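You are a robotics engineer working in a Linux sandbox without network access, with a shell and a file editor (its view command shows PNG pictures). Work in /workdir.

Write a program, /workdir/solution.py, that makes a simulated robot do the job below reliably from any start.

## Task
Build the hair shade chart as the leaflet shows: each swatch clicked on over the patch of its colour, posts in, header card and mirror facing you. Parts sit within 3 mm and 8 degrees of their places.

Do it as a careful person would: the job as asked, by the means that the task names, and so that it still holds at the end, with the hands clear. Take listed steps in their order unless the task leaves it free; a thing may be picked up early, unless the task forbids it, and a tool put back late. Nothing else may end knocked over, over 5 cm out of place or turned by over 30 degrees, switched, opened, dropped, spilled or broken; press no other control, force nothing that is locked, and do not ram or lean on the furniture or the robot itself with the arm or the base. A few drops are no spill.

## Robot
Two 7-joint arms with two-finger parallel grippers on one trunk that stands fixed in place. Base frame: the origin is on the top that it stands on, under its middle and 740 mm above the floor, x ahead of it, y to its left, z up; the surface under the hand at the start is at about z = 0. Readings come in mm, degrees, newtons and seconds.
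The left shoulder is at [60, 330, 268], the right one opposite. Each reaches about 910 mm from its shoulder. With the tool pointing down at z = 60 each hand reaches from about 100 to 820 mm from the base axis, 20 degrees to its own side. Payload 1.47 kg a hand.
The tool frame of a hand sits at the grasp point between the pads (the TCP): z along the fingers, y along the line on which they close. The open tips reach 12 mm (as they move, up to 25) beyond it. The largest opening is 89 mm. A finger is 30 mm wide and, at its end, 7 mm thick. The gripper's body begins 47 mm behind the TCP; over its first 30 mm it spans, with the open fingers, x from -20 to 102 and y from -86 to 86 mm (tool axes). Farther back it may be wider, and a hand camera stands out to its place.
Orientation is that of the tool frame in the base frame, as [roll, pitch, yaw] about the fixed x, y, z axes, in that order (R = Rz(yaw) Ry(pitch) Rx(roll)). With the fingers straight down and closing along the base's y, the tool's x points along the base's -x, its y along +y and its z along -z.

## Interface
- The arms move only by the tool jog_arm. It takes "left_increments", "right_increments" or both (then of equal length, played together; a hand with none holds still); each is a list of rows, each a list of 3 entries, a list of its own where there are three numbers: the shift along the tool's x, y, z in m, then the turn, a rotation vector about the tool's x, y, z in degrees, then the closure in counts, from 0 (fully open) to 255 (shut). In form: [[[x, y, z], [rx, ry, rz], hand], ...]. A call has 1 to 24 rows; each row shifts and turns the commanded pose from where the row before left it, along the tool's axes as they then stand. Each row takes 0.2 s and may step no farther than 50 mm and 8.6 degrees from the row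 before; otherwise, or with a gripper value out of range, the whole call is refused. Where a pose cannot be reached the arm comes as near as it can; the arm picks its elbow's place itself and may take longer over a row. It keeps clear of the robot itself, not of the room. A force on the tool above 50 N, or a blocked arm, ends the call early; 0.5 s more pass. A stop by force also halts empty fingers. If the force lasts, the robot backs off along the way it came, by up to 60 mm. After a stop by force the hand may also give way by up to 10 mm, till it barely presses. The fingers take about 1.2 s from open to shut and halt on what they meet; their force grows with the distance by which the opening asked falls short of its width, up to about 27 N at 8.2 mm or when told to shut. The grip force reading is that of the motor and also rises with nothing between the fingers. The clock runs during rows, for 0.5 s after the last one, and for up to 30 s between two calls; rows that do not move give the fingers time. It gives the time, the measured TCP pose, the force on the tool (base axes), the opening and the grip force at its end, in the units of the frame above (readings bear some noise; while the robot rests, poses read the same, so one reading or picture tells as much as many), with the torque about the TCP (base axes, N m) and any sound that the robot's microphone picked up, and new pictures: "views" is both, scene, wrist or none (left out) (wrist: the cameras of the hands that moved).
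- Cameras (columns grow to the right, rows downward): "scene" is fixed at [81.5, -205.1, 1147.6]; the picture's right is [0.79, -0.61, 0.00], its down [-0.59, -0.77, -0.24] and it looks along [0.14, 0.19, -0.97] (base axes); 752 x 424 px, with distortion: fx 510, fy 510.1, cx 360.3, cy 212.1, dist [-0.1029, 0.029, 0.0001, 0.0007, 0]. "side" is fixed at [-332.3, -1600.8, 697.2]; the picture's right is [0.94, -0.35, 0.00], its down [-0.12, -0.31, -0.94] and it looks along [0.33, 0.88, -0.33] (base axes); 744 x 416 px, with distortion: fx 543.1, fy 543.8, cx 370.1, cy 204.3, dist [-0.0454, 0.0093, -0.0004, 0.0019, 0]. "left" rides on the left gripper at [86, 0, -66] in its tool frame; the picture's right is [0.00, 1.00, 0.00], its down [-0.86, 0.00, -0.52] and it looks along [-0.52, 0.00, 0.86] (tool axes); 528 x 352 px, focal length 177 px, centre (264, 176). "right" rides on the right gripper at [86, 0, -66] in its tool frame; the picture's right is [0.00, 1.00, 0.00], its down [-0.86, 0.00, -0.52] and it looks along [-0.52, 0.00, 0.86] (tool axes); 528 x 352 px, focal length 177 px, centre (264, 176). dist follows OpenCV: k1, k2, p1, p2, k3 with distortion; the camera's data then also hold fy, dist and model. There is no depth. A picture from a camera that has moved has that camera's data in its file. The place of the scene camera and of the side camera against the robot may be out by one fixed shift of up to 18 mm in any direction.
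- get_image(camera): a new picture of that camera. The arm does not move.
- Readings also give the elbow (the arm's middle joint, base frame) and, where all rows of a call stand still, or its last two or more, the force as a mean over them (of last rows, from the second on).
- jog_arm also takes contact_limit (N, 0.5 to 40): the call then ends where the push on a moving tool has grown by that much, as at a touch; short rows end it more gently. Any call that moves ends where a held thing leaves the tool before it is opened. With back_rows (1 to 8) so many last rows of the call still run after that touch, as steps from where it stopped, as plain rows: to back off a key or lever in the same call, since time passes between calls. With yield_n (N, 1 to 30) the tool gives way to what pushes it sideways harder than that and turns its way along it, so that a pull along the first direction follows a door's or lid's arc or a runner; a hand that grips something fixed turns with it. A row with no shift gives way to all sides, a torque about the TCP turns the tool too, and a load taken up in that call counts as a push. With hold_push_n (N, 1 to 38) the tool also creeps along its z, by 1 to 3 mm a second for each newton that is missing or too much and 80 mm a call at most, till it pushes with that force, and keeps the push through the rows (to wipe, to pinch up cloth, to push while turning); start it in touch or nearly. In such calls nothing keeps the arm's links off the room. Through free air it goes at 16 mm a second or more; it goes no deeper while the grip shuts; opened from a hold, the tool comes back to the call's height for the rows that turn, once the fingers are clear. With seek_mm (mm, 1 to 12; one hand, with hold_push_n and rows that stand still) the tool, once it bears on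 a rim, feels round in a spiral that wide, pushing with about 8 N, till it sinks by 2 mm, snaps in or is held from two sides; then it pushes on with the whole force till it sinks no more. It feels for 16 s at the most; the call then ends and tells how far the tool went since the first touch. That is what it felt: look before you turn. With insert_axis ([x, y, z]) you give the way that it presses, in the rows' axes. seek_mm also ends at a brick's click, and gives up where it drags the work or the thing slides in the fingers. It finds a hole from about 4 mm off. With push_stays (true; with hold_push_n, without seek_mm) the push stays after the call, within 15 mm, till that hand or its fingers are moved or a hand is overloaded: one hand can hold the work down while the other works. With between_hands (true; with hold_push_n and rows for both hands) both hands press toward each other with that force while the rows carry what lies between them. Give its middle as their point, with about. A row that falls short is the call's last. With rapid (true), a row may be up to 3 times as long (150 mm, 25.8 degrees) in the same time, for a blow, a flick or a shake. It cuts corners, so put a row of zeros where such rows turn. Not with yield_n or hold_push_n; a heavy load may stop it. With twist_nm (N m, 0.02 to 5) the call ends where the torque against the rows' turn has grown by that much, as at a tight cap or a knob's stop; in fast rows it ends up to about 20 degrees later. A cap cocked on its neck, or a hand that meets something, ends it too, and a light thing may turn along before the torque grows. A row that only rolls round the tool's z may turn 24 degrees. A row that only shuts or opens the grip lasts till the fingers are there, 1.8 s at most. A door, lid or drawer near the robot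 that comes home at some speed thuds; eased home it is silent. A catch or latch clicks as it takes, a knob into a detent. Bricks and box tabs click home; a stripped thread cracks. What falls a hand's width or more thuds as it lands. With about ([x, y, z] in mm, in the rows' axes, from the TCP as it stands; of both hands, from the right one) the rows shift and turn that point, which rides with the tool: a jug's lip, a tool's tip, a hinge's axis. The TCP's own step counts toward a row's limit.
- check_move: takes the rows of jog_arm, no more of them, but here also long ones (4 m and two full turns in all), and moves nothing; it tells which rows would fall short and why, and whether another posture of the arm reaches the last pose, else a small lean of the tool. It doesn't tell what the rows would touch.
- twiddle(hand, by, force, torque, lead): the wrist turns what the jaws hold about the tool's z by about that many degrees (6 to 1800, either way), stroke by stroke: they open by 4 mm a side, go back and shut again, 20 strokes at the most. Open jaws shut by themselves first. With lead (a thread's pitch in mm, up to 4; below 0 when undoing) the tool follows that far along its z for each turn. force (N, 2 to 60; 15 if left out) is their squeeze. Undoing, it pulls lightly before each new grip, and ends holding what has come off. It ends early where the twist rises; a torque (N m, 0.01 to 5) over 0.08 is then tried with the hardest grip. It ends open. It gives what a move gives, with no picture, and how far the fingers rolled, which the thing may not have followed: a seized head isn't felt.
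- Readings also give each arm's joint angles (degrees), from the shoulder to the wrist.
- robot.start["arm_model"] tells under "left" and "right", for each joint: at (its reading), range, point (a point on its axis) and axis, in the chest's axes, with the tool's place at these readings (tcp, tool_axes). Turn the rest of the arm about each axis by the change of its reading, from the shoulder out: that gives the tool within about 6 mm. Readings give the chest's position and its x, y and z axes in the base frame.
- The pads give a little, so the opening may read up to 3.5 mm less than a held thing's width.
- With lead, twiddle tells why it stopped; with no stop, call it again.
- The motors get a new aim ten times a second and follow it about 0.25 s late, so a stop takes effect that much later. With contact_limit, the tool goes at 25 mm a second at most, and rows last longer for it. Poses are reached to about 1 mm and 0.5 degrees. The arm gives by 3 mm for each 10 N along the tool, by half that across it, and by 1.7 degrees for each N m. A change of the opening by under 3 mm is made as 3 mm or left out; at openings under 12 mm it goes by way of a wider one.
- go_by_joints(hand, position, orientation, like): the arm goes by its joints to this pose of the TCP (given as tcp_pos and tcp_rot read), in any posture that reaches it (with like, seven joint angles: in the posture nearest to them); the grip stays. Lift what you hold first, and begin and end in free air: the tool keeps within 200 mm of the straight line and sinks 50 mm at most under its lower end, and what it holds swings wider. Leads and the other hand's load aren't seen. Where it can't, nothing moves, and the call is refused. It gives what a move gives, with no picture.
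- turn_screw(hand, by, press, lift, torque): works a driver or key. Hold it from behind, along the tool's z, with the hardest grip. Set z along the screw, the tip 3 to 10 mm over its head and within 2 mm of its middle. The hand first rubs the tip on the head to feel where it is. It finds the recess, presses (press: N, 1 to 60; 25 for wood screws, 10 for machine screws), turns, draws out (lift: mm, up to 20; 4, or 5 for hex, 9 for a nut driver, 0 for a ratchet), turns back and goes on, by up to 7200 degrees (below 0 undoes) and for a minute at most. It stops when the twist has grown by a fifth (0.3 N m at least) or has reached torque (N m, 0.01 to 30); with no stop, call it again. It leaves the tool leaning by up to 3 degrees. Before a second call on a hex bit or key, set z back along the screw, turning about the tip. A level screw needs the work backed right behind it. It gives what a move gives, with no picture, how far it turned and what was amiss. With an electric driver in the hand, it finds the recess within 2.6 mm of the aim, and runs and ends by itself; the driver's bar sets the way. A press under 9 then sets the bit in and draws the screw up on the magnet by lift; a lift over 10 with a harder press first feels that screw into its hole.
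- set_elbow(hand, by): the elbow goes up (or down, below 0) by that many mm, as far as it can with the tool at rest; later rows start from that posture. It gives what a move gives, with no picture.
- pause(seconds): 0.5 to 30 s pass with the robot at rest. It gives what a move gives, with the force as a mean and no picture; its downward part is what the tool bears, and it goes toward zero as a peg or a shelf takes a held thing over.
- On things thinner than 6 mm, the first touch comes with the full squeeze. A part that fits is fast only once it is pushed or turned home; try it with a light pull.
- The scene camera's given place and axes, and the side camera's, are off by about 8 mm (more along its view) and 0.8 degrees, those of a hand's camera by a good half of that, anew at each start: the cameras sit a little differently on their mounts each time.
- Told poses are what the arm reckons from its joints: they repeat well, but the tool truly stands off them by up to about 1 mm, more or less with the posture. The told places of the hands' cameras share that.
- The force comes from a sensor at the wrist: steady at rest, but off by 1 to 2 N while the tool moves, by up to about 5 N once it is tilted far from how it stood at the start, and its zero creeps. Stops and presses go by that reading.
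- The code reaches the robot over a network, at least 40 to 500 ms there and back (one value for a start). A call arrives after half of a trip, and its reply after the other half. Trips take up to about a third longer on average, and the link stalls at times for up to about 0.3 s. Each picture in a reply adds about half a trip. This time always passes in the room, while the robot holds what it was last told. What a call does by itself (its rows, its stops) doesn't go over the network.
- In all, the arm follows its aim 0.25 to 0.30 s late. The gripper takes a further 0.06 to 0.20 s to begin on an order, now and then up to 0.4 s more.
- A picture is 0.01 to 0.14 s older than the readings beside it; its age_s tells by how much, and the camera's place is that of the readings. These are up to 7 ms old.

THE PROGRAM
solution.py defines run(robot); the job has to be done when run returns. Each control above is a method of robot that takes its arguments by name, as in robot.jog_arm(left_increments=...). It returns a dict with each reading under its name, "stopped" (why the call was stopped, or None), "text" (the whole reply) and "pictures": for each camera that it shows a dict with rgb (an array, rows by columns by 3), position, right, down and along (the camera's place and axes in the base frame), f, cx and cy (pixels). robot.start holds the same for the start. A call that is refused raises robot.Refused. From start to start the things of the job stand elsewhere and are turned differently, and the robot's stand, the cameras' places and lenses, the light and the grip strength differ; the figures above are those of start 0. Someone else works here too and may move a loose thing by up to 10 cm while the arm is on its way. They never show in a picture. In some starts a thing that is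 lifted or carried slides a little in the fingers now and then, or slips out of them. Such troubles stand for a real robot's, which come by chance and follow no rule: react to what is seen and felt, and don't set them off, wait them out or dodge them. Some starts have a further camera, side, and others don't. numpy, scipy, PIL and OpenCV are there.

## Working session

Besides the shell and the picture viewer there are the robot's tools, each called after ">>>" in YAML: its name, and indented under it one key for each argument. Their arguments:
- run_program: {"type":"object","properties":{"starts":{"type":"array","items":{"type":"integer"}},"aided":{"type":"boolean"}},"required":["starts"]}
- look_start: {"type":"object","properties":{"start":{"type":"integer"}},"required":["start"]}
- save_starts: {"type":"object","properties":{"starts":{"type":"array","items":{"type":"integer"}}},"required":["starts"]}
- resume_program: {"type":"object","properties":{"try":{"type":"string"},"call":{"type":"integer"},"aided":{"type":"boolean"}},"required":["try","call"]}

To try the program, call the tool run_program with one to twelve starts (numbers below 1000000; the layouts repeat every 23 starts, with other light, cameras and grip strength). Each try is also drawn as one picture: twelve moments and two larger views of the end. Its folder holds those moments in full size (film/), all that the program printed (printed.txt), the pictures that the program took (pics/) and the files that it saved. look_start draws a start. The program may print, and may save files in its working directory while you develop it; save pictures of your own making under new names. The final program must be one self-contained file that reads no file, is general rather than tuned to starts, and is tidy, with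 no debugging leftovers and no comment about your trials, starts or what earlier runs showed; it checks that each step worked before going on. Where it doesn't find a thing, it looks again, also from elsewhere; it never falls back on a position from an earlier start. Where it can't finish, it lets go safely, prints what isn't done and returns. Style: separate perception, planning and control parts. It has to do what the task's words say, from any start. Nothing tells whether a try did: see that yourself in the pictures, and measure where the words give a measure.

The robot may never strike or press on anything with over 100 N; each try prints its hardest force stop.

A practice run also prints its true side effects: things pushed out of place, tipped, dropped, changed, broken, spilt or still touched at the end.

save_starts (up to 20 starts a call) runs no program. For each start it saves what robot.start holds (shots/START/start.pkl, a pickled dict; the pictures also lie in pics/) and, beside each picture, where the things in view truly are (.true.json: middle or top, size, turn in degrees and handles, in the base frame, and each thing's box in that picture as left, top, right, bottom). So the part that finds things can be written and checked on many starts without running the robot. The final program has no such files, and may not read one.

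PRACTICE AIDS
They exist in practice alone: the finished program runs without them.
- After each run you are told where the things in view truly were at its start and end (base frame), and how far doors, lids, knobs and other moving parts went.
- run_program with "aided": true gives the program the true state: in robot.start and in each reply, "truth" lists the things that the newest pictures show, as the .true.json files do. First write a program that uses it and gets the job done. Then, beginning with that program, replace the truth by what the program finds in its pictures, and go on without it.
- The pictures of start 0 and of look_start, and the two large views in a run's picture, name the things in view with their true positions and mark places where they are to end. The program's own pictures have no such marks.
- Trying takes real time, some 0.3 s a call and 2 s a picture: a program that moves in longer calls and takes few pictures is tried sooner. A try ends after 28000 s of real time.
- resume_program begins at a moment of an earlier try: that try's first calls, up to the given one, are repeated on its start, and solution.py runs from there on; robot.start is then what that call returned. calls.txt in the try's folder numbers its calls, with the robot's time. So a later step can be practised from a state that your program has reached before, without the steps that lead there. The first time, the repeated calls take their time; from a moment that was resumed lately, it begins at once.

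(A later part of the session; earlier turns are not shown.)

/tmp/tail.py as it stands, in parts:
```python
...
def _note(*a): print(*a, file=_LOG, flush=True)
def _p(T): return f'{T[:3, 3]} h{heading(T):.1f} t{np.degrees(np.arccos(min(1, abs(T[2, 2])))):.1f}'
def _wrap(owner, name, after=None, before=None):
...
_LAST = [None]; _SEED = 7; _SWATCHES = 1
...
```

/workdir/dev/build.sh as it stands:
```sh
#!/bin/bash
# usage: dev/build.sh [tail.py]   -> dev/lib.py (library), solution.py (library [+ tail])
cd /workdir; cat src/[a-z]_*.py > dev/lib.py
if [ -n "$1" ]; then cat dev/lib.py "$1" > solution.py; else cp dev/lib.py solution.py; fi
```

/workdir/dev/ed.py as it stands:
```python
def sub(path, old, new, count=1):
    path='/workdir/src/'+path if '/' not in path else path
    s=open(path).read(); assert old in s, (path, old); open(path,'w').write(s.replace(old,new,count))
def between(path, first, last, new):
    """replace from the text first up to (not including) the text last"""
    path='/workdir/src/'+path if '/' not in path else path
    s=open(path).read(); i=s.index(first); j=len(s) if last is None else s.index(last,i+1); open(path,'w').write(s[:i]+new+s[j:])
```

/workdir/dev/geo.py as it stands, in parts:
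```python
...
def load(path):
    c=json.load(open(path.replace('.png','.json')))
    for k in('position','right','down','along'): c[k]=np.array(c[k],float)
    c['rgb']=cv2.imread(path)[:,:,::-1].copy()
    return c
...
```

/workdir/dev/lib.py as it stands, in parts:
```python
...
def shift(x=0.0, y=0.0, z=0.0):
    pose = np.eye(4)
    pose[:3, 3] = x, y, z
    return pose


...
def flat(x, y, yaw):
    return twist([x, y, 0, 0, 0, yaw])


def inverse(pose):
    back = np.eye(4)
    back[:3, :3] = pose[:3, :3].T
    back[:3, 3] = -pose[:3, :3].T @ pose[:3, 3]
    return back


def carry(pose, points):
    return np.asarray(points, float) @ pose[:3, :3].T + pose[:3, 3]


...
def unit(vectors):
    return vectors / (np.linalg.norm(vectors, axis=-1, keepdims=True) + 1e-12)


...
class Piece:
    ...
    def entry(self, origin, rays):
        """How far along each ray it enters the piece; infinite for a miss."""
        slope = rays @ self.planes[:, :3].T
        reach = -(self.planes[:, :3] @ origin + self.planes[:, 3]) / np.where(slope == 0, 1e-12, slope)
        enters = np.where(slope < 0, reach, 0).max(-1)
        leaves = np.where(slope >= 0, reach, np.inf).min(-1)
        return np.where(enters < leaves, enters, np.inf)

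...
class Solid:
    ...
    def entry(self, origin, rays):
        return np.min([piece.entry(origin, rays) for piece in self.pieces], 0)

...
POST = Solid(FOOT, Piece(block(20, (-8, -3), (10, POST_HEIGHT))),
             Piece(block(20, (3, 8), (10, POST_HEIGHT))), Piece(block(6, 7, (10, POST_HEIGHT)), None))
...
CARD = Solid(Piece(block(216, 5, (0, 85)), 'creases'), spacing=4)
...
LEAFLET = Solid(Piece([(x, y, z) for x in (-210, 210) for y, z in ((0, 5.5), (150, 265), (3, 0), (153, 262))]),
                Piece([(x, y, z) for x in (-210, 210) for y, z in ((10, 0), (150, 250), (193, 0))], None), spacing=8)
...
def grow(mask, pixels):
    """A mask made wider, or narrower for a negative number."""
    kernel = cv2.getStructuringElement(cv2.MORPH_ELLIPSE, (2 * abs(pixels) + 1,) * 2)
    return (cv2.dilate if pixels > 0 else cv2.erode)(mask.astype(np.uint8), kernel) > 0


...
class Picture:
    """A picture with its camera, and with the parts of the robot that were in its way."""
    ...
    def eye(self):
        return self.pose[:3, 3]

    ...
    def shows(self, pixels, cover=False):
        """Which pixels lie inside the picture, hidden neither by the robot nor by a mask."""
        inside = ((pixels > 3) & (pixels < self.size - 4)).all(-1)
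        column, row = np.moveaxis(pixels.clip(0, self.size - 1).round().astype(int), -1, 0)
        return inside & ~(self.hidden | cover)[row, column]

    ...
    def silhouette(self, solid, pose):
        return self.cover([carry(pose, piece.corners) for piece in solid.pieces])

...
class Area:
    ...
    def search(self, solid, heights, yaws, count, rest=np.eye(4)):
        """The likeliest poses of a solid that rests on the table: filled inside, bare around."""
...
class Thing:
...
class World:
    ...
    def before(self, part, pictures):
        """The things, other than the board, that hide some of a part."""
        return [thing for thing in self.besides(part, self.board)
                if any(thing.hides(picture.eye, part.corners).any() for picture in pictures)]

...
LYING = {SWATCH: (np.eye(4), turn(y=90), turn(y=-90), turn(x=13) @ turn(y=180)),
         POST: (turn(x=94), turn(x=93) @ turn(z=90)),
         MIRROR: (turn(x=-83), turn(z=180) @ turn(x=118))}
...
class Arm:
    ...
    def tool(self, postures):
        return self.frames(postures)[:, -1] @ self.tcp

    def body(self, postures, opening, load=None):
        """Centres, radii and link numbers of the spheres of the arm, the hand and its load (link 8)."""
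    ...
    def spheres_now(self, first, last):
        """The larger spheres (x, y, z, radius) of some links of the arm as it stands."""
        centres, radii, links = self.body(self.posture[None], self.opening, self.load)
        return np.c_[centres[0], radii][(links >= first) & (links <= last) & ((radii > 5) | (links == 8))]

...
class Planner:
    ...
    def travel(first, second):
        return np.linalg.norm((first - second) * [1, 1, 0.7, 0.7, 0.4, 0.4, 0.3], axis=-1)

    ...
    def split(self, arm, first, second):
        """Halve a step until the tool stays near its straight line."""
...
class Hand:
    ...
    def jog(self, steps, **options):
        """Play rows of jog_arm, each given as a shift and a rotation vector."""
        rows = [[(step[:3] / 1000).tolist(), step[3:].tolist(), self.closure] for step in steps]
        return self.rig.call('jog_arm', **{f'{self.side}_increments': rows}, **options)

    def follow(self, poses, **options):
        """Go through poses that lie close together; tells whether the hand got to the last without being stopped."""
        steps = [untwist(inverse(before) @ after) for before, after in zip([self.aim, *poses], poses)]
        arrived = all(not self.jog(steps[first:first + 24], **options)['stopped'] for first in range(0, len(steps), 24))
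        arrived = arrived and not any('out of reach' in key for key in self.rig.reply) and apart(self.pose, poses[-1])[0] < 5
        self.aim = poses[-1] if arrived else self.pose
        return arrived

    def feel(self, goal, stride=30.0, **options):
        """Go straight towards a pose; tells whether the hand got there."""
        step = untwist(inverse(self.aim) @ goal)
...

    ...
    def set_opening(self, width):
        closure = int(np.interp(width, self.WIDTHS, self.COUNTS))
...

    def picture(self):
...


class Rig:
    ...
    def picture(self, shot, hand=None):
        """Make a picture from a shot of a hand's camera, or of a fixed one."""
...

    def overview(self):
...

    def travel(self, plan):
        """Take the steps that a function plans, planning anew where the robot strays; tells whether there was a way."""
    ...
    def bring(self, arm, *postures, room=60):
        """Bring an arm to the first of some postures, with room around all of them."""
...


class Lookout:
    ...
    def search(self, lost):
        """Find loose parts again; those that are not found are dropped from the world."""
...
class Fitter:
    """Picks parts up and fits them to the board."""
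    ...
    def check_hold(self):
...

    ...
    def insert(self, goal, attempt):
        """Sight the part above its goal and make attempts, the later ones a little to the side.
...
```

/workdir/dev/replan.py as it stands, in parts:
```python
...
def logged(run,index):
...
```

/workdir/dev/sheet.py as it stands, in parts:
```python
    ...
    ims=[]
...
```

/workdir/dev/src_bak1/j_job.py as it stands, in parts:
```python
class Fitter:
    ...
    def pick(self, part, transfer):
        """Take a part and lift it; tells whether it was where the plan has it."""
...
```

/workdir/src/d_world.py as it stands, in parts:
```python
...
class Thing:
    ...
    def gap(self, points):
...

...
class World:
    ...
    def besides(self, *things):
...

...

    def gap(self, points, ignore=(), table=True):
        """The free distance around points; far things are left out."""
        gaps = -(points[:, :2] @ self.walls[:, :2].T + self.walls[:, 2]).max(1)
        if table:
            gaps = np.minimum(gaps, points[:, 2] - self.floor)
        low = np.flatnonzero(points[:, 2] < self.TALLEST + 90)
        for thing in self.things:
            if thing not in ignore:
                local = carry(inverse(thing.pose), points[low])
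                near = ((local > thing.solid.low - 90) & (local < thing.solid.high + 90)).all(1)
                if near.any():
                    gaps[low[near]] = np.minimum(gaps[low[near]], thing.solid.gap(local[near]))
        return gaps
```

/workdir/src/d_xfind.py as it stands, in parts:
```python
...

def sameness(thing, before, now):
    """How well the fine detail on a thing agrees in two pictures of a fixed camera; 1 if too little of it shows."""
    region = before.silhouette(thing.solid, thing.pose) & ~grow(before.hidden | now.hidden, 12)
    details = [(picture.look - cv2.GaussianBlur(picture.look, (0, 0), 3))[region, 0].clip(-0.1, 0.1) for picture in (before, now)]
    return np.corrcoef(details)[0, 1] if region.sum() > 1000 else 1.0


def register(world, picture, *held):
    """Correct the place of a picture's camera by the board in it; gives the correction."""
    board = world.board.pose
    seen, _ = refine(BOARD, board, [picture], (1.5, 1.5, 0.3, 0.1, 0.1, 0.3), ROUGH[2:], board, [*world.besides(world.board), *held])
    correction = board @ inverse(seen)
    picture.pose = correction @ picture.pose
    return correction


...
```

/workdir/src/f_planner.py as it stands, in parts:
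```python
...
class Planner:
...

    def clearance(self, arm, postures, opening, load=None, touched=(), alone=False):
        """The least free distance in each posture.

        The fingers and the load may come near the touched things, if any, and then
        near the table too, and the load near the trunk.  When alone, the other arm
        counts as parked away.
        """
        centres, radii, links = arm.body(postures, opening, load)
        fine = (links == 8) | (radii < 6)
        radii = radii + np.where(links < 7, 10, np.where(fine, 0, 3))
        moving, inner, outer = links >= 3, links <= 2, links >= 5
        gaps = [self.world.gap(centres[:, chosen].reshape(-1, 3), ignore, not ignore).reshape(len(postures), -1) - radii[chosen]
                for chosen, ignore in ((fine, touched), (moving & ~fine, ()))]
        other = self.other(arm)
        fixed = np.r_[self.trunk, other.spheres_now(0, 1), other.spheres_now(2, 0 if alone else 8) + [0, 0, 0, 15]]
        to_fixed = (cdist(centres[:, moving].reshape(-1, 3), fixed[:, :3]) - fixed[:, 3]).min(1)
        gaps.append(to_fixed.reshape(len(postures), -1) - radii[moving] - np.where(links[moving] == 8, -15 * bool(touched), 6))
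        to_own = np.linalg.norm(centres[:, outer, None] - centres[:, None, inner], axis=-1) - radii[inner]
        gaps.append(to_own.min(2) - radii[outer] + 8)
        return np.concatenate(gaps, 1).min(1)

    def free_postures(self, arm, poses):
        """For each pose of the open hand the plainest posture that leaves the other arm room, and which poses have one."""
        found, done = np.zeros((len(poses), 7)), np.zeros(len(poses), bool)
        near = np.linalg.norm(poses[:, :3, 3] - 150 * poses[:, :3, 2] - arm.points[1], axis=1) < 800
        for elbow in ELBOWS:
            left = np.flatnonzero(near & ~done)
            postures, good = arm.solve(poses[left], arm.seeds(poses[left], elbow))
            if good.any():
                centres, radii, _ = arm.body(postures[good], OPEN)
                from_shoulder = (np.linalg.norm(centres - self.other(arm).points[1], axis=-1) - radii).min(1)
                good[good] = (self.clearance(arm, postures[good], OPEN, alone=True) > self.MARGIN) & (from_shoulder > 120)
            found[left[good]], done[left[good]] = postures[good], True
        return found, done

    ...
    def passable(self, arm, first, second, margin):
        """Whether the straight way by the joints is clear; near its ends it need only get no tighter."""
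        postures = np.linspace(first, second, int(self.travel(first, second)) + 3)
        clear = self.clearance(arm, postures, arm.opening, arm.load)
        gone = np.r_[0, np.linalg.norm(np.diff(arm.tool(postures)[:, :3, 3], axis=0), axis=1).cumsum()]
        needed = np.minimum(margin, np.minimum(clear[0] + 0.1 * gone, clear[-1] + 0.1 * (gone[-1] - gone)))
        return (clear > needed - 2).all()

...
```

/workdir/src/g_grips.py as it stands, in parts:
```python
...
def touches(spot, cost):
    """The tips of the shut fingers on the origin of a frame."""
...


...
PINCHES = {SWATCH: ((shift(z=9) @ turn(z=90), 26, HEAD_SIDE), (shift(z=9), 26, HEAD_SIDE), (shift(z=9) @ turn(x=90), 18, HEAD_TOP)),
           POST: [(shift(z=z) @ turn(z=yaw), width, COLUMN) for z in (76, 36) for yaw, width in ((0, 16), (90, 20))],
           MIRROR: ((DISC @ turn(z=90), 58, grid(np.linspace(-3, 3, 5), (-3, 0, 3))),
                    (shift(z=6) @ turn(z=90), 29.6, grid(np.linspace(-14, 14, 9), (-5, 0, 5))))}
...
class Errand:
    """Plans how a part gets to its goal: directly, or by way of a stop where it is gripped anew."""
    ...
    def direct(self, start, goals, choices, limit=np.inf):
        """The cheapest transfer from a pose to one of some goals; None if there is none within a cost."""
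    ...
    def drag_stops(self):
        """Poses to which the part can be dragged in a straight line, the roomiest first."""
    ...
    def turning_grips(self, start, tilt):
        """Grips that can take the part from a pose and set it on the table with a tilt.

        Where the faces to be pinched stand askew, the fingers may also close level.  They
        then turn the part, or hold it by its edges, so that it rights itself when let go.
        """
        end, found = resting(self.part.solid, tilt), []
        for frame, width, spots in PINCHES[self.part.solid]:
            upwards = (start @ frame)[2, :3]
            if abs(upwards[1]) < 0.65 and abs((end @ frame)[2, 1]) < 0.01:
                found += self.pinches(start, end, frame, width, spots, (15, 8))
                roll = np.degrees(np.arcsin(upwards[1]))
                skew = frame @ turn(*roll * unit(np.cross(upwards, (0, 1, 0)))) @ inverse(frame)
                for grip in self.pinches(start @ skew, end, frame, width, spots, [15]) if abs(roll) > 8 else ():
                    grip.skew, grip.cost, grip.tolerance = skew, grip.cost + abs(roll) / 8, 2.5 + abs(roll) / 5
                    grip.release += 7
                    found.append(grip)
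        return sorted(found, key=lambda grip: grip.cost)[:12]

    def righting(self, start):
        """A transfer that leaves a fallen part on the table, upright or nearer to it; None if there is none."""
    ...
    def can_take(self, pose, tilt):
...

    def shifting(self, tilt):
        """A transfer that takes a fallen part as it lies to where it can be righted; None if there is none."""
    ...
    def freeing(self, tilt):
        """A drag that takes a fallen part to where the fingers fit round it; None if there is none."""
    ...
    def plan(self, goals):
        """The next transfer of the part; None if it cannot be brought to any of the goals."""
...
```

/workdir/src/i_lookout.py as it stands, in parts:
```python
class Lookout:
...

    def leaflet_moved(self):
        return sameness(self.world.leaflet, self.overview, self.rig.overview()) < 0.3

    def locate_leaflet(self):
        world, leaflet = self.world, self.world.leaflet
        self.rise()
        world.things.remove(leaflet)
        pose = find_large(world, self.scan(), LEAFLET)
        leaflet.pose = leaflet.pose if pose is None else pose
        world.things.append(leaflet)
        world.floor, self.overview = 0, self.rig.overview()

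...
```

View /workdir/runs/042_start168/film.png

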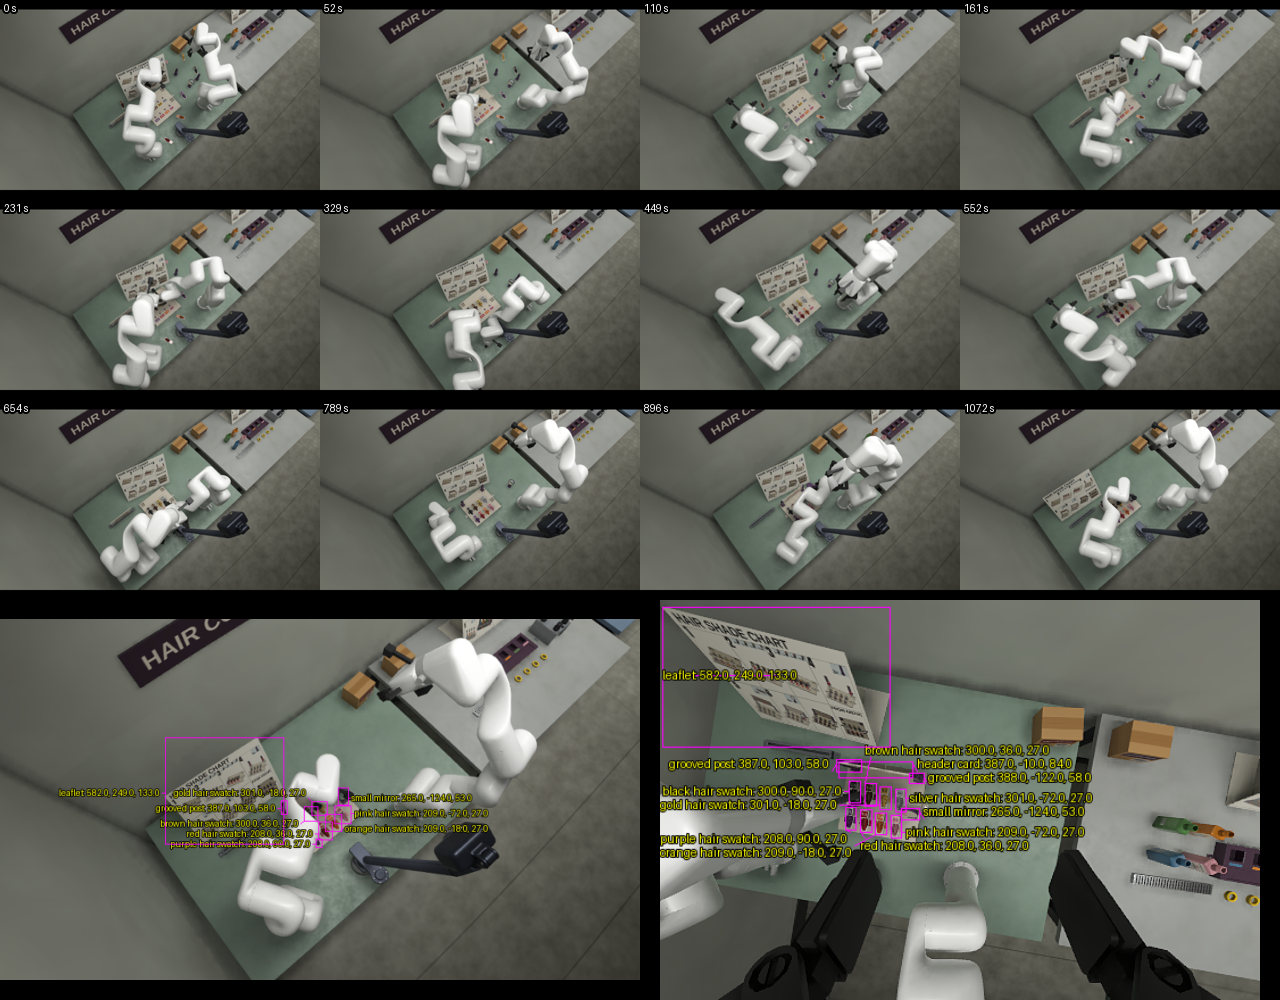

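```bash
cd /workdir && cat > /tmp/v.py <<'EOF'
import sys; sys.path.insert(0,'/workdir/dev')
from tlib import *
A=pickle.load(open('/workdir/runs/042_start168/pictures.pkl','rb'))
ims=[cv2.resize(np.array(A[i][0]['rgb']),(600,360)) for i in (123,131,136,124)]
cv2.imwrite('/tmp/a.png',np.vstack([np.hstack(ims[:2]),np.hstack(ims[2:])])[...,::-1])
EOF
python3 /tmp/v.py; grep -n "#49[123]" runs/042_start168/log.txt; cat dev/replan.py | head -30
```

```text
740:  #491 913s jo l [ 452.6 -357.7  128.9] F [-0.3  0.  -2. ] T [-0.17, -0.26, -0.01] w 66.0    
742:  #492 916s go l [620.7  62.6 302.1] F [-0.9  0.  -0.9] T [0.03, -0.15, -0.07] w 66.0    
743:  #493 919s go l [447.5 261.7 394.7] F [ 0.1  0.  -0.6] T [0.0, 0.06, 0.01] w 66.0    
from cases import *
from fake import Fake
def logged(run,index):
    c=pickle.load(open(f'/workdir/runs/{run}/worlds.pkl','rb'))[index]
    w=World(); w.things=[unpack(t) for t in c['things']]; w.board=w.things[0]; w.outline=c['outline']; w.floor=0
    w.table_sides=ConvexHull(w.outline).equations; w.walls=ConvexHull(np.r_[w.outline,[(-450,-560),(-450,560)]]).equations
    part=unpack(c['lost']); w.things.append(part)
    rig=Rig(Fake(int(run.split('start')[1])%23,lib),w)
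    return w,rig,part,c['goals']
```

View /tmp/a.png

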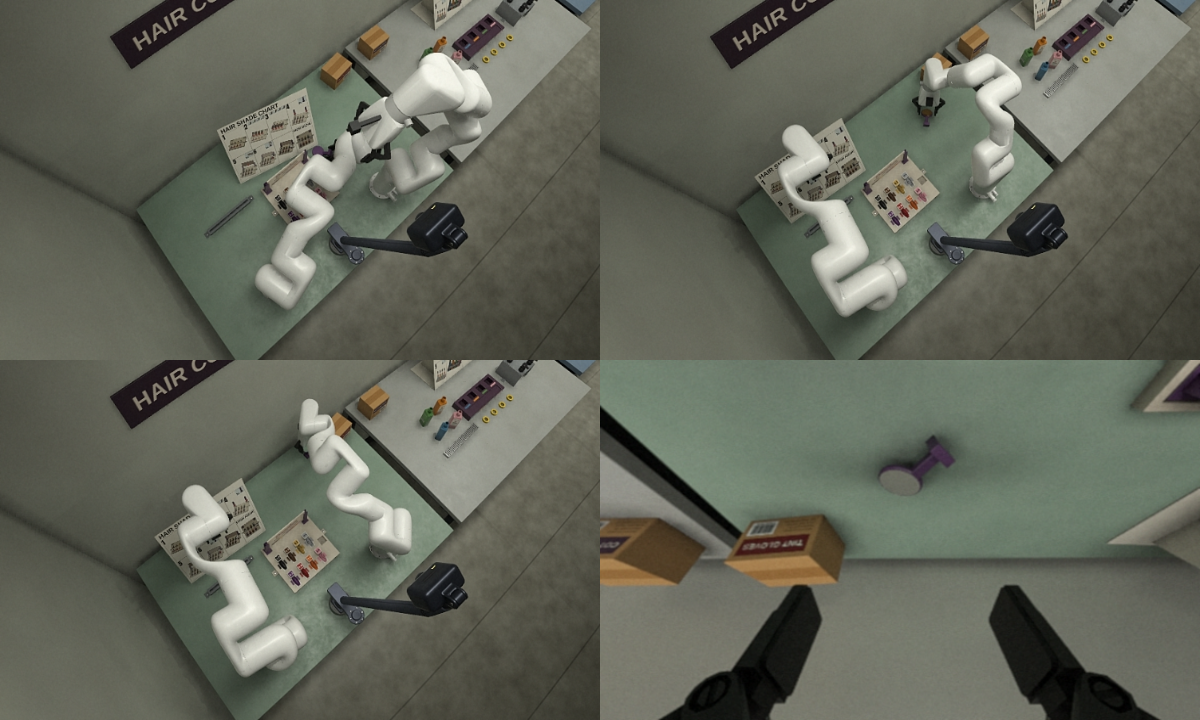

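```bash
cd /workdir && for d in runs/039_* runs/040_* runs/042_*; do echo -n "$(basename $d): "; grep "sameness" $d/log.txt | awk '{printf "%s ", $2}' | cut -c1-90; echo; done | head -40; grep -n "\.gap(.*ignore\|world.gap(\|\.floor" src/*.py | cut -c1-170
```

```text
039_start140: 1.0 1.0 1.0 1.0 1.0 1.0 1.0 1.0 1.0 1.0 1.0 1.0 1.0 1.0 1.0 

039_start143: 0.99 0.99 0.99 0.99 0.99 0.99 0.99 0.99 0.99 0.99 0.99 0.99 0.99 0.99 0.99 

039_start147: 1.0 1.0 1.0 1.0 1.0 0.95 1.0 1.0 1.0 1.0 0.98 1.0 1.0 

039_start148: 1.0 1.0 1.0 1.0 1.0 1.0 1.0 1.0 1.0 1.0 1.0 1.0 1.0 1.0 1.0 1.0 0.98 

039_start149: 0.99 0.99 0.99 1.0 1.0 0.99 0.99 1.0 0.99 0.99 0.99 0.99 0.98 0.97 0.78 

039_start150: 1.0 0.98 1.0 1.0 1.0 1.0 1.0 1.0 1.0 1.0 1.0 1.0 1.0 1.0 1.0 0.98 1.0 1.0 1.0 

039_start151: 0.98 1.0 1.0 1.0 1.0 1.0 1.0 1.0 1.0 1.0 1.0 0.99 1.0 1.0 

039_start152: 1.0 1.0 1.0 1.0 1.0 1.0 1.0 1.0 1.0 1.0 1.0 1.0 

039_start153: 1.0 1.0 1.0 1.0 1.0 1.0 1.0 1.0 1.0 1.0 1.0 1.0 1.0 1.0 

039_start154: 1.0 1.0 1.0 1.0 1.0 1.0 1.0 1.0 1.0 1.0 1.0 1.0 

039_start155: 0.99 0.99 0.99 0.99 0.99 0.99 0.99 0.99 0.99 0.99 0.99 0.99 0.99 0.99 

039_start156: 0.99 0.99 0.99 0.99 0.99 0.99 0.99 0.99 0.99 0.99 0.99 0.99 0.99 

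040_start157: 1.0 1.0 1.0 1.0 1.0 1.0 1.0 1.0 1.0 1.0 1.0 1.0 

040_start158: 0.99 0.99 0.99 0.99 0.99 0.99 0.99 0.99 0.99 0.99 0.99 0.99 0.99 0.99 

040_start159: 0.99 0.99 0.99 0.99 0.99 0.99 0.99 0.99 0.99 0.99 0.99 0.99 

040_start160: 1.0 1.0 1.0 1.0 1.0 1.0 1.0 1.0 1.0 1.0 1.0 1.0 1.0 1.0 1.0 

040_start161: 1.0 1.0 1.0 1.0 1.0 1.0 1.0 1.0 1.0 1.0 1.0 1.0 

040_start162: 0.99 0.99 0.99 0.91 0.99 0.99 0.99 0.99 0.99 0.99 0.99 0.99 0.94 

040_start163: 1.0 1.0 1.0 1.0 1.0 1.0 1.0 1.0 1.0 1.0 1.0 1.0 1.0 

040_start164: 1.0 1.0 1.0 1.0 1.0 1.0 1.0 1.0 1.0 1.0 1.0 1.0 1.0 

src/d_world.py:37:        self.floor = self.TALLEST  # the arms keep above this until the things are found
src/d_world.py:92:            gaps = np.minimum(gaps, points[:, 2] - self.floor)
src/f_planner.py:33:        gaps = [self.world.gap(centres[:, chosen].reshape(-1, 3), ignore, not ignore).reshape(len(postures), -1) - radii[chosen]
src/g_grips.py:211:                    and (np.minimum(self.world.gap(first, [self.part]), self.planner.trunk_gap(first) - 9) > needed).all()):
src/i_lookout.py:13:        self.world.floor = self.world.TALLEST
src/i_lookout.py:15:            hand.feel(shift(z=max(0, self.world.floor + 40 - hand.pose[2, 3])) @ hand.pose)
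src/i_lookout.py:124:        world.floor = 0
src/i_lookout.py:185:        world.floor, self.overview = 0, self.rig.overview()
src/i_lookout.py:190:        world.things, world.floor = world.besides(*lost), POST_HEIGHT + 25
src/i_lookout.py:201:        world.floor = 0
```

```bash
cd /workdir && cat > dev/t_same.py <<'EOF'
from tlib import *
import re
for d in sorted(glob.glob('/workdir/runs/039_*')+glob.glob('/workdir/runs/040_start1[56][08-9]')+glob.glob('/workdir/runs/040_start16[1-7]')+['/workdir/runs/042_start168']):
    L=open(d+'/log.txt').read(); m=re.search(r'LARGE \[([^\]]*)\] h([-\d.]+)',L); x,y,z=map(float,m[1].split())
    leaf=Thing('l',LEAFLET,flat(x,y,float(m[2])))
    A=pickle.load(open(d+'/pictures.pkl','rb')); before=Picture(*A[0]); sil=before.silhouette(LEAFLET,leaf.pose)
    out=[]
    for i in map(int,re.findall(r'picture (\d+) scene',L)):
        now=Picture(*A[i]); out.append(int((sil&~grow(before.hidden|now.hidden,12)).sum()//100))
    print(d[-12:],sil.sum()//100,(sil&~grow(before.hidden,12)).sum()//100,out)
EOF
python3 dev/t_same.py
```

```text
039_start140 132 71 [71, 71, 71, 71, 71, 71, 68, 71, 71, 71, 71, 53, 71, 70, 71]
039_start143 206 89 [89, 86, 89, 89, 89, 89, 89, 86, 89, 89, 51, 89, 87, 89, 87]
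039_start147 193 92 [90, 92, 76, 92, 86, 80, 92, 72, 92, 89, 86, 92, 92]
039_start148 160 96 [42, 75, 43, 1, 37, 52, 73, 55, 38, 6, 6, 6, 1, 1, 11, 0, 10]
039_start149 193 129 [65, 129, 129, 0, 3, 129, 128, 9, 129, 129, 125, 35, 62, 129, 14]
039_start150 243 64 [33, 55, 64, 41, 41, 64, 64, 6, 64, 54, 64, 39, 64, 39, 50, 38, 29, 64, 50]
039_start151 196 93 [85, 78, 78, 93, 23, 28, 93, 93, 77, 78, 79, 90, 12, 93]
039_start152 169 138 [138, 138, 138, 138, 138, 138, 138, 138, 114, 128, 138, 138]
039_start153 137 108 [108, 106, 108, 108, 108, 108, 99, 108, 102, 108, 105, 108, 81, 108]
039_start154 237 194 [194, 187, 194, 194, 140, 52, 194, 192, 164, 194, 192, 194]
039_start155 115 45 [45, 45, 35, 45, 37, 45, 45, 45, 45, 35, 37, 45, 45, 45]
039_start156 213 129 [129, 129, 129, 129, 129, 73, 73, 129, 129, 85, 129, 28, 108]
040_start158 232 95 [17, 17, 85, 95, 80, 80, 90, 90, 71, 75, 41, 90, 95, 75]
040_start159 126 116 [116, 115, 116, 116, 116, 116, 116, 116, 116, 97, 116, 110]
040_start160 276 206 [206, 206, 119, 182, 179, 205, 206, 206, 140, 7, 206, 177, 188, 206, 190]
040_start161 213 75 [75, 75, 69, 75, 75, 75, 69, 73, 75, 75, 75, 75]
040_start162 259 94 [82, 94, 94, 72, 94, 94, 94, 94, 94, 41, 94, 94, 87]
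040_start163 157 114 [114, 114, 114, 114, 114, 114, 114, 114, 114, 96, 114, 111, 114]
040_start164 242 167 [167, 167, 167, 155, 166, 166, 167, 167, 167, 163, 167, 167, 167]
040_start165 157 78 [33, 31, 42, 59, 38, 63, 69, 78, 16, 74, 78, 78, 78]
040_start166 156 93 [93, 93, 93, 93, 70, 93, 93, 93, 84, 93, 87, 79, 93, 93, 68]
040_start167 249 178 [178, 174, 178, 178, 178, 178, 126, 178, 171, 77, 178, 178, 117, 178]
040_start168 79 15 [15, 10, 15, 15, 0, 15, 15, 15, 15, 5, 15, 15, 15]
042_start168 79 15 [15, 10, 15, 15, 13, 15, 15, 15, 15, 15, 12, 12, 15, 15, 15, 15, 15, 6, 6]
```

```bash
cd /workdir && grep -c "LARGE" runs/*/log.txt | awk -F: '$2>2' | head; cp -r src dev/src_bak7; python3 - <<'EOF'
import sys; sys.path.insert(0,'dev')
from ed import *
between('f_planner.py', '    def clearance(self', '    def free_postures', '''    def clearances(self, arm, postures, opening, load=None, touched=(), alone=False):
        """In each posture the free distances to the floor, to the things, to the rest of the robot and to the arm itself.

        The fingers and the load may come near the touched things, if any, and then
        near the floor too, and the load near the trunk.  When alone, the other arm
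        counts as parked away.
        """
        centres, radii, links = arm.body(postures, opening, load)
        fine = (links == 8) | (radii < 6)
        radii = radii + np.where(links < 7, 10, np.where(fine, 0, 3))
        moving, inner, outer = links >= 3, links <= 2, links >= 5
        lenient = fine & bool(touched)
        to_floor = (centres[..., 2] - radii)[:, moving & ~lenient] - self.world.floor
        to_things = np.hstack([self.world.gap(centres[:, chosen], ignore) - radii[chosen]
                               for chosen, ignore in ((lenient, touched), (moving & ~lenient, ()))])
        other = self.other(arm)
        fixed = np.r_[self.trunk, other.spheres_now(0, 1), other.spheres_now(2, 0 if alone else 8) + [0, 0, 0, 15]]
        to_robot = (cdist(centres[:, moving].reshape(-1, 3), fixed[:, :3]) - fixed[:, 3]).min(1).reshape(len(postures), -1)
        to_robot -= radii[moving] + np.where(links[moving] == 8, -15 * bool(touched), 6)
        to_own = (np.linalg.norm(centres[:, outer, None] - centres[:, None, inner], axis=-1) - radii[inner]).min(2)
        return np.stack([gaps.min(1) for gaps in (to_floor, to_things, to_robot, to_own - radii[outer] + 8)], 1)

    def clearance(self, *arguments, **options):
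        return self.clearances(*arguments, **options).min(1)

''')
sub('f_planner.py', '''        clear = self.clearance(arm, postures, arm.opening, arm.load)
        gone = np.r_[0, np.linalg.norm(np.diff(arm.tool(postures)[:, :3, 3], axis=0), axis=1).cumsum()]
''', '''        clear = self.clearances(arm, postures, arm.opening, arm.load)
        gone = np.r_[0, np.linalg.norm(np.diff(arm.tool(postures)[:, :3, 3], axis=0), axis=1).cumsum()][:, None]
''')
between('d_world.py', '    def gap(self, points, ignore=(), table=True):', None, '''    def gap(self, points, ignore=()):
        """The distance of an array of points from the walls and the things; far things are left out."""
        shape, points = points.shape[:-1], points.reshape(-1, 3)
        gaps = -(points[:, :2] @ self.walls[:, :2].T + self.walls[:, 2]).max(1)
        low = np.flatnonzero(points[:, 2] < self.TALLEST + 90)
        for thing in self.besides(*ignore):
            local = carry(inverse(thing.pose), points[low])
            near = ((local > thing.solid.low - 90) & (local < thing.solid.high + 90)).all(1)
            if near.any():
                gaps[low[near]] = np.minimum(gaps[low[near]], thing.solid.gap(local[near]))
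        return gaps.reshape(shape)
''')
between('d_xfind.py', 'def sameness(', 'def register(', '''def in_view(thing, picture):
    """The pixels that show a thing, well clear of the robot."""
    return picture.silhouette(thing.solid, thing.pose) & ~grow(picture.hidden, 12)


def sameness(thing, before, now):
    """How well the fine detail on a thing agrees in two pictures of a fixed camera; 0.5 if too little of it shows."""
    region = in_view(thing, before) & in_view(thing, now)
    details = [(picture.look - cv2.GaussianBlur(picture.look, (0, 0), 3))[region, 0].clip(-0.1, 0.1) for picture in (before, now)]
    return np.corrcoef(details)[0, 1] if region.sum() > 1000 else 0.5


''')
between('i_lookout.py', '    def leaflet_moved(', '    def locate_leaflet', '''    def leaflet_moved(self):
        leaflet, now = self.world.leaflet, self.rig.overview()
        same = sameness(leaflet, self.overview, now)
        if same > 0.7:
            self.overview = max(self.overview, now, key=lambda picture: in_view(leaflet, picture).sum())
        return same < 0.3

''')
EOF
dev/build.sh dev/tail_log.py; cat dev/t_ways.py; (time python3 dev/t_ways.py) 2>&1 | tail -32
```

```text
runs/034_start100/log.txt:3
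runs/034_start101/log.txt:3
runs/034_start104/log.txt:3
runs/034_start105/log.txt:3
runs/034_start108/log.txt:3
runs/034_start110/log.txt:3
"""all motions of a job on the kinematic fake, with looks: statistics of routes"""
from t_plan import *
import random, collections
from multiprocessing import Pool
def one(s):
    f,w,rig=setup(s); b=w.board.pose; t=time.time(); look=Lookout(rig,w); fit=Fitter(rig,w,look); random.seed(s)
    C=collections.Counter(); fails=[]
    gj=f.go_by_joints
    def go(hand,position,orientation,like):
        C['go']+=1; C['back']+=like[1]<-46.5; C['far back']+=like[1]<-55; return gj(hand,position,orientation,like)
    f.go_by_joints=go
    br=rig.bring
    def bring(arm,*postures,room=60):
        C['bring']+=1; C['goal back']+=postures[0][1]<-46.5; n=C['go']; q=[a.posture for a in rig.planner.arms]
        try: br(arm,*postures,room=room)
        except Trouble:
            C['no way']+=1; fails.append((s,arm.side,q,postures,room,arm.opening,arm.load,[(t.name,t.pose) for t in w.things],w.floor)); raise
        finally: C['long']+=C['go']-n>8
    rig.bring=bring
    look.rise(); look.scan(); w.floor=0
    by=lambda n:[t for t in w.things if t.name==n]
    jobs=[(by(n)[0],[b@shift(*p,BOARD_TOP)]) for n,p in zip(names,PEGS) if by(n)]
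    jobs+=[(t,[b@shift(*p,SOCKET_FLOOR)@turn(z=a) for a in (0,180)]) for t,p in zip(by('post'),POST_SOCKETS)]
    jobs+=[(by('card')[0],[b@CARD_SEAT]),(by('mirror')[0],[b@shift(*MIRROR_SOCKET,SOCKET_FLOOR)])]
    def put(arm,q): rig.take(f.put(arm.side,q)); rig.hands[arm].aim=rig.hands[arm].pose
    def width(arm,x): f.d=dict(f.d); f.d[arm.side+'_gripper_width']=x; rig.take(f.d)
    for part,goals in jobs:
        for leg in range(3):
            if random.random()<.3 or np.abs(part.pose[1,3])<200 and part.pose[0,3]<130:
                for a in rig.hands: width(a,OPEN)
                w.floor=129; n=len(look.look_around(part.pose[:3,3],90,(280,350))); w.floor=0
                C['short look']+=n<3
            tr=Errand(rig.planner,part).plan(goals)
            if tr is None: C['no plan']+=1; break
            done=any(tr.goal is g for g in goals); arm=tr.arm
            try:
                width(arm,tr.grip.opening); rig.bring(arm,*tr.pick.postures[::2],room=100)
                if tr.grip.width:
                    put(arm,tr.pick.postures[-1]); width(arm,tr.grip.width); w.things.remove(part); arm.load=load_of(part.solid,inverse(tr.grip.tool))
                    rig.bring(arm,*tr.place.postures[::-2])
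                    if done and (part.solid is not SWATCH or random.random()<.3):
                        fit.hand,fit.part=rig.hands[arm],part; part.pose=shift(z=LIFTS[part.solid])@tr.goal
                        width(rig.planner.other(arm),OPEN)
                        C['no watcher']+=not fit.post_watcher()
            except Trouble as e: C['no way to work']+=1
            if part not in w.things: w.things.append(part)
            arm.load=None; put(arm,tr.place.postures[0]); width(arm,tr.grip.release)
            part.pose=tr.goal
            if done: break
        part.pose=goals[0]
    C['secs']=round(time.time()-t)
    return s,C,fails
if __name__=='__main__':
    lib.register=lambda *a:None
    cv2.setNumThreads(1); total=collections.Counter(); F=[]
    with Pool(2) as pool:
        for s,C,fails in pool.imap(one,list(map(int,sys.argv[1:])) or range(23)):
            print(s,{k:int(v) for k,v in C.items() if v},flush=True); total+=C; F+=fails
    print({k:int(v) for k,v in total.items()}); pickle.dump(F,open('/tmp/fails.pkl','wb'))
0 {'bring': 44, 'goal back': 5, 'go': 90, 'back': 6, 'far back': 1, 'secs': 18}
1 {'bring': 50, 'goal back': 7, 'go': 103, 'back': 8, 'far back': 3, 'secs': 17}
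2 {'bring': 50, 'goal back': 2, 'go': 132, 'back': 2, 'far back': 1, 'secs': 22}
3 {'bring': 47, 'goal back': 4, 'go': 94, 'back': 6, 'far back': 1, 'secs': 18}
4 {'bring': 60, 'goal back': 8, 'go': 111, 'back': 10, 'far back': 6, 'secs': 38}
5 {'bring': 66, 'goal back': 8, 'go': 149, 'back': 11, 'far back': 7, 'secs': 112}
6 {'bring': 45, 'goal back': 3, 'go': 106, 'back': 5, 'far back': 2, 'secs': 34}
7 {'bring': 48, 'goal back': 4, 'go': 120, 'back': 7, 'far back': 2, 'secs': 33}
8 {'bring': 64, 'goal back': 7, 'go': 124, 'back': 8, 'far back': 4, 'secs': 22}
9 {'bring': 57, 'goal back': 8, 'go': 122, 'back': 9, 'far back': 8, 'secs': 25}
10 {'bring': 46, 'goal back': 5, 'go': 95, 'back': 7, 'far back': 4, 'secs': 31}
11 {'bring': 48, 'goal back': 3, 'go': 105, 'back': 3, 'far back': 3, 'secs': 64}
12 {'bring': 58, 'goal back': 9, 'go': 131, 'back': 12, 'far back': 5, 'secs': 33}
13 {'bring': 57, 'goal back': 5, 'go': 108, 'back': 6, 'far back': 2, 'secs': 19}
14 {'bring': 56, 'goal back': 4, 'go': 99, 'back': 4, 'far back': 1, 'secs': 20}
15 {'bring': 48, 'goal back': 2, 'go': 110, 'back': 2, 'secs': 29}
16 {'bring': 47, 'goal back': 3, 'go': 87, 'back': 4, 'far back': 1, 'secs': 18}
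17 {'bring': 51, 'goal back': 6, 'go': 102, 'back': 7, 'far back': 3, 'secs': 31}
18 {'bring': 50, 'goal back': 3, 'go': 100, 'back': 3, 'secs': 17}
19 {'bring': 59, 'goal back': 10, 'go': 108, 'back': 13, 'far back': 6, 'secs': 20}
20 {'bring': 53, 'goal back': 5, 'go': 127, 'back': 9, 'far back': 3, 'secs': 68}
21 {'bring': 53, 'goal back': 5, 'go': 106, 'back': 7, 'far back': 2, 'secs': 20}
22 {'bring': 53, 'goal back': 8, 'go': 115, 'back': 10, 'far back': 7, 'secs': 21}
{'bring': 1210, 'goal back': 124, 'go': 2544, 'back': 159, 'far back': 72, 'secs': 730}

real	6m17.116s
user	12m6.296s
sys	0m2.466s
```

```bash
cd /workdir && cat > /tmp/r.py <<'EOF'
import sys; sys.path.insert(0,'/workdir/dev')
from replan import *
W=pickle.load(open('/workdir/runs/042_start163/worlds.pkl','rb'))
print([(c['lost'][0],c['planned']) for c in W])
w,rig,part,goals=logged('042_start163',1)
e=Errand(rig.planner,part); start=part.pose
print(start.round(2))
for tilt in [np.eye(4)]+list(LYING[POST]):
    g=e.turning_grips(start,tilt); print(len(g),[ (x.width,round(x.cost,1)) for x in g[:5]])
t=e.plan(goals); print(t and (t.cost,t.grip.width,t.goal[:3,3]))
print(len(e.drag_stops()))
EOF
python3 /tmp/r.py; sed -i 's/abs(upwards\[1\]) < 0.65/abs(upwards[1]) < 0.75/' src/g_grips.py; dev/build.sh dev/tail_log.py; python3 /tmp/r.py
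```

```text
[('swatch for patch 7', True), ('post', False), ('post', False), ('post', False), ('mirror', True), ('mirror', True), ('mirror', True), ('post', False)]
[[ -0.36  -0.46  -0.81 492.83]
 [ -0.62  -0.53   0.58 175.32]
 [ -0.7    0.71  -0.1   40.66]
 [  0.     0.     0.     1.  ]]
0 []
0 []
0 []
None
5
[('swatch for patch 7', True), ('post', False), ('post', False), ('post', False), ('mirror', True), ('mirror', True), ('mirror', True), ('post', False)]
[[ -0.36  -0.46  -0.81 492.83]
 [ -0.62  -0.53   0.58 175.32]
 [ -0.7    0.71  -0.1   40.66]
 [  0.     0.     0.     1.  ]]
12 [(20, np.float64(53.5)), (16, np.float64(53.7)), (20, np.float64(54.0)), (16, np.float64(54.2)), (20, np.float64(54.6))]
12 [(20, np.float64(22.9)), (20, np.float64(22.9)), (20, np.float64(27.8)), (20, np.float64(27.8)), (20, np.float64(29.6))]
0 []
(np.float64(67.1111200525211), 16, array([575.75, 347.26,   0.  ]))
5
```

```bash
cd /workdir && python3 - <<'EOF'
import sys; sys.path.insert(0,'dev')
from ed import *
between('g_grips.py', '    def freeing(self', '    def plan(self', '''    def freeing(self, tilt):
        """A drag that takes a fallen part to where the fingers fit round it, else anywhere; None if there is none."""
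        start, solid, fallback = self.part.pose, self.part.solid, None
        above = shift(z=100) @ shift(*(start @ PINCHES[solid][0][0])[:3, 3])
        depth = solid.entry((inverse(start) @ above)[:3, 3], -start[2, :3])
        choices = touches(inverse(start) @ above @ shift(z=-depth), 0)
        for stop in self.drag_stops():
            drag = self.direct(start, [stop], choices)
            if drag and self.can_take(stop, tilt):
                return drag
            fallback = fallback or drag
        return fallback

    def recovery(self):
        """The next transfer of a fallen part; None if there is none."""
        start = self.part.pose
        tilt = max(LYING[self.part.solid], key=lambda tilt: tilt[2, :3] @ start[2, :3])
        return self.righting(start) or self.shifting(tilt) or self.freeing(tilt)

''')
EOF
cat > dev/tail_cardslip.py <<'EOF'


# ---- dev: no swatches; the card is let fall once, above its goal or on its way, and the program goes on
_lift = Fitter.lift; _LAST = [None]; _DONE = []
_wrap(Errand, 'plan', lambda r, *a: _LAST.__setitem__(0, r))
def _lift2(self):
    _lift(self)
    part, hand, transfer = self.part, self.hand, _LAST[0]
    if part.solid is not CARD or _DONE: return
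    _DONE.append(1)
    chance = np.random.default_rng(int(abs(self.rig.robot.start['left_tcp_pos'][0]) * 10) + _SEED)
    first, last = transfer.pick.postures[-1], transfer.place.postures[-1]
    self.rig.bring(transfer.arm, *transfer.place.postures[::-2])
    share = min(1, chance.uniform(*_SHARES))
    if share < 1:
        self.rig.travel(partial(self.planner.route, hand.arm, first + share * (last - first)))
        way = unit(np.diff(hand.arm.tool(np.array([first, last]))[:, :2, 3], axis=0)[0])
        hand.closure = int(np.interp(22, hand.WIDTHS, hand.COUNTS))
        hand.follow([shift(*way * 12 * k) @ hand.aim for k in (1, 2, 3)])
    else:
        hand.feel(shift(*chance.normal(size=2) * chance.choice((1, 3, 5)), 0) @ hand.aim)
        hand.set_opening(14)
    hand.jog(np.zeros((3, 6))); hand.set_opening(0)
    _note('DEV DROP', part.name, round(share, 2), _p(hand.pose @ self.held))
    self.check_hold()
Fitter.lift = _lift2
_SEED, _SHARES = 0, (1, 1.1)
_list_steps = list_steps
def list_steps(world, pictures):
    return [step for step in _list_steps(world, pictures) if step[0].solid in (POST, CARD)]
EOF
cat dev/tail_log.py dev/tail_cardslip.py > /tmp/tail.py; dev/build.sh /tmp/tail.py
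```

```text
(no output)
```

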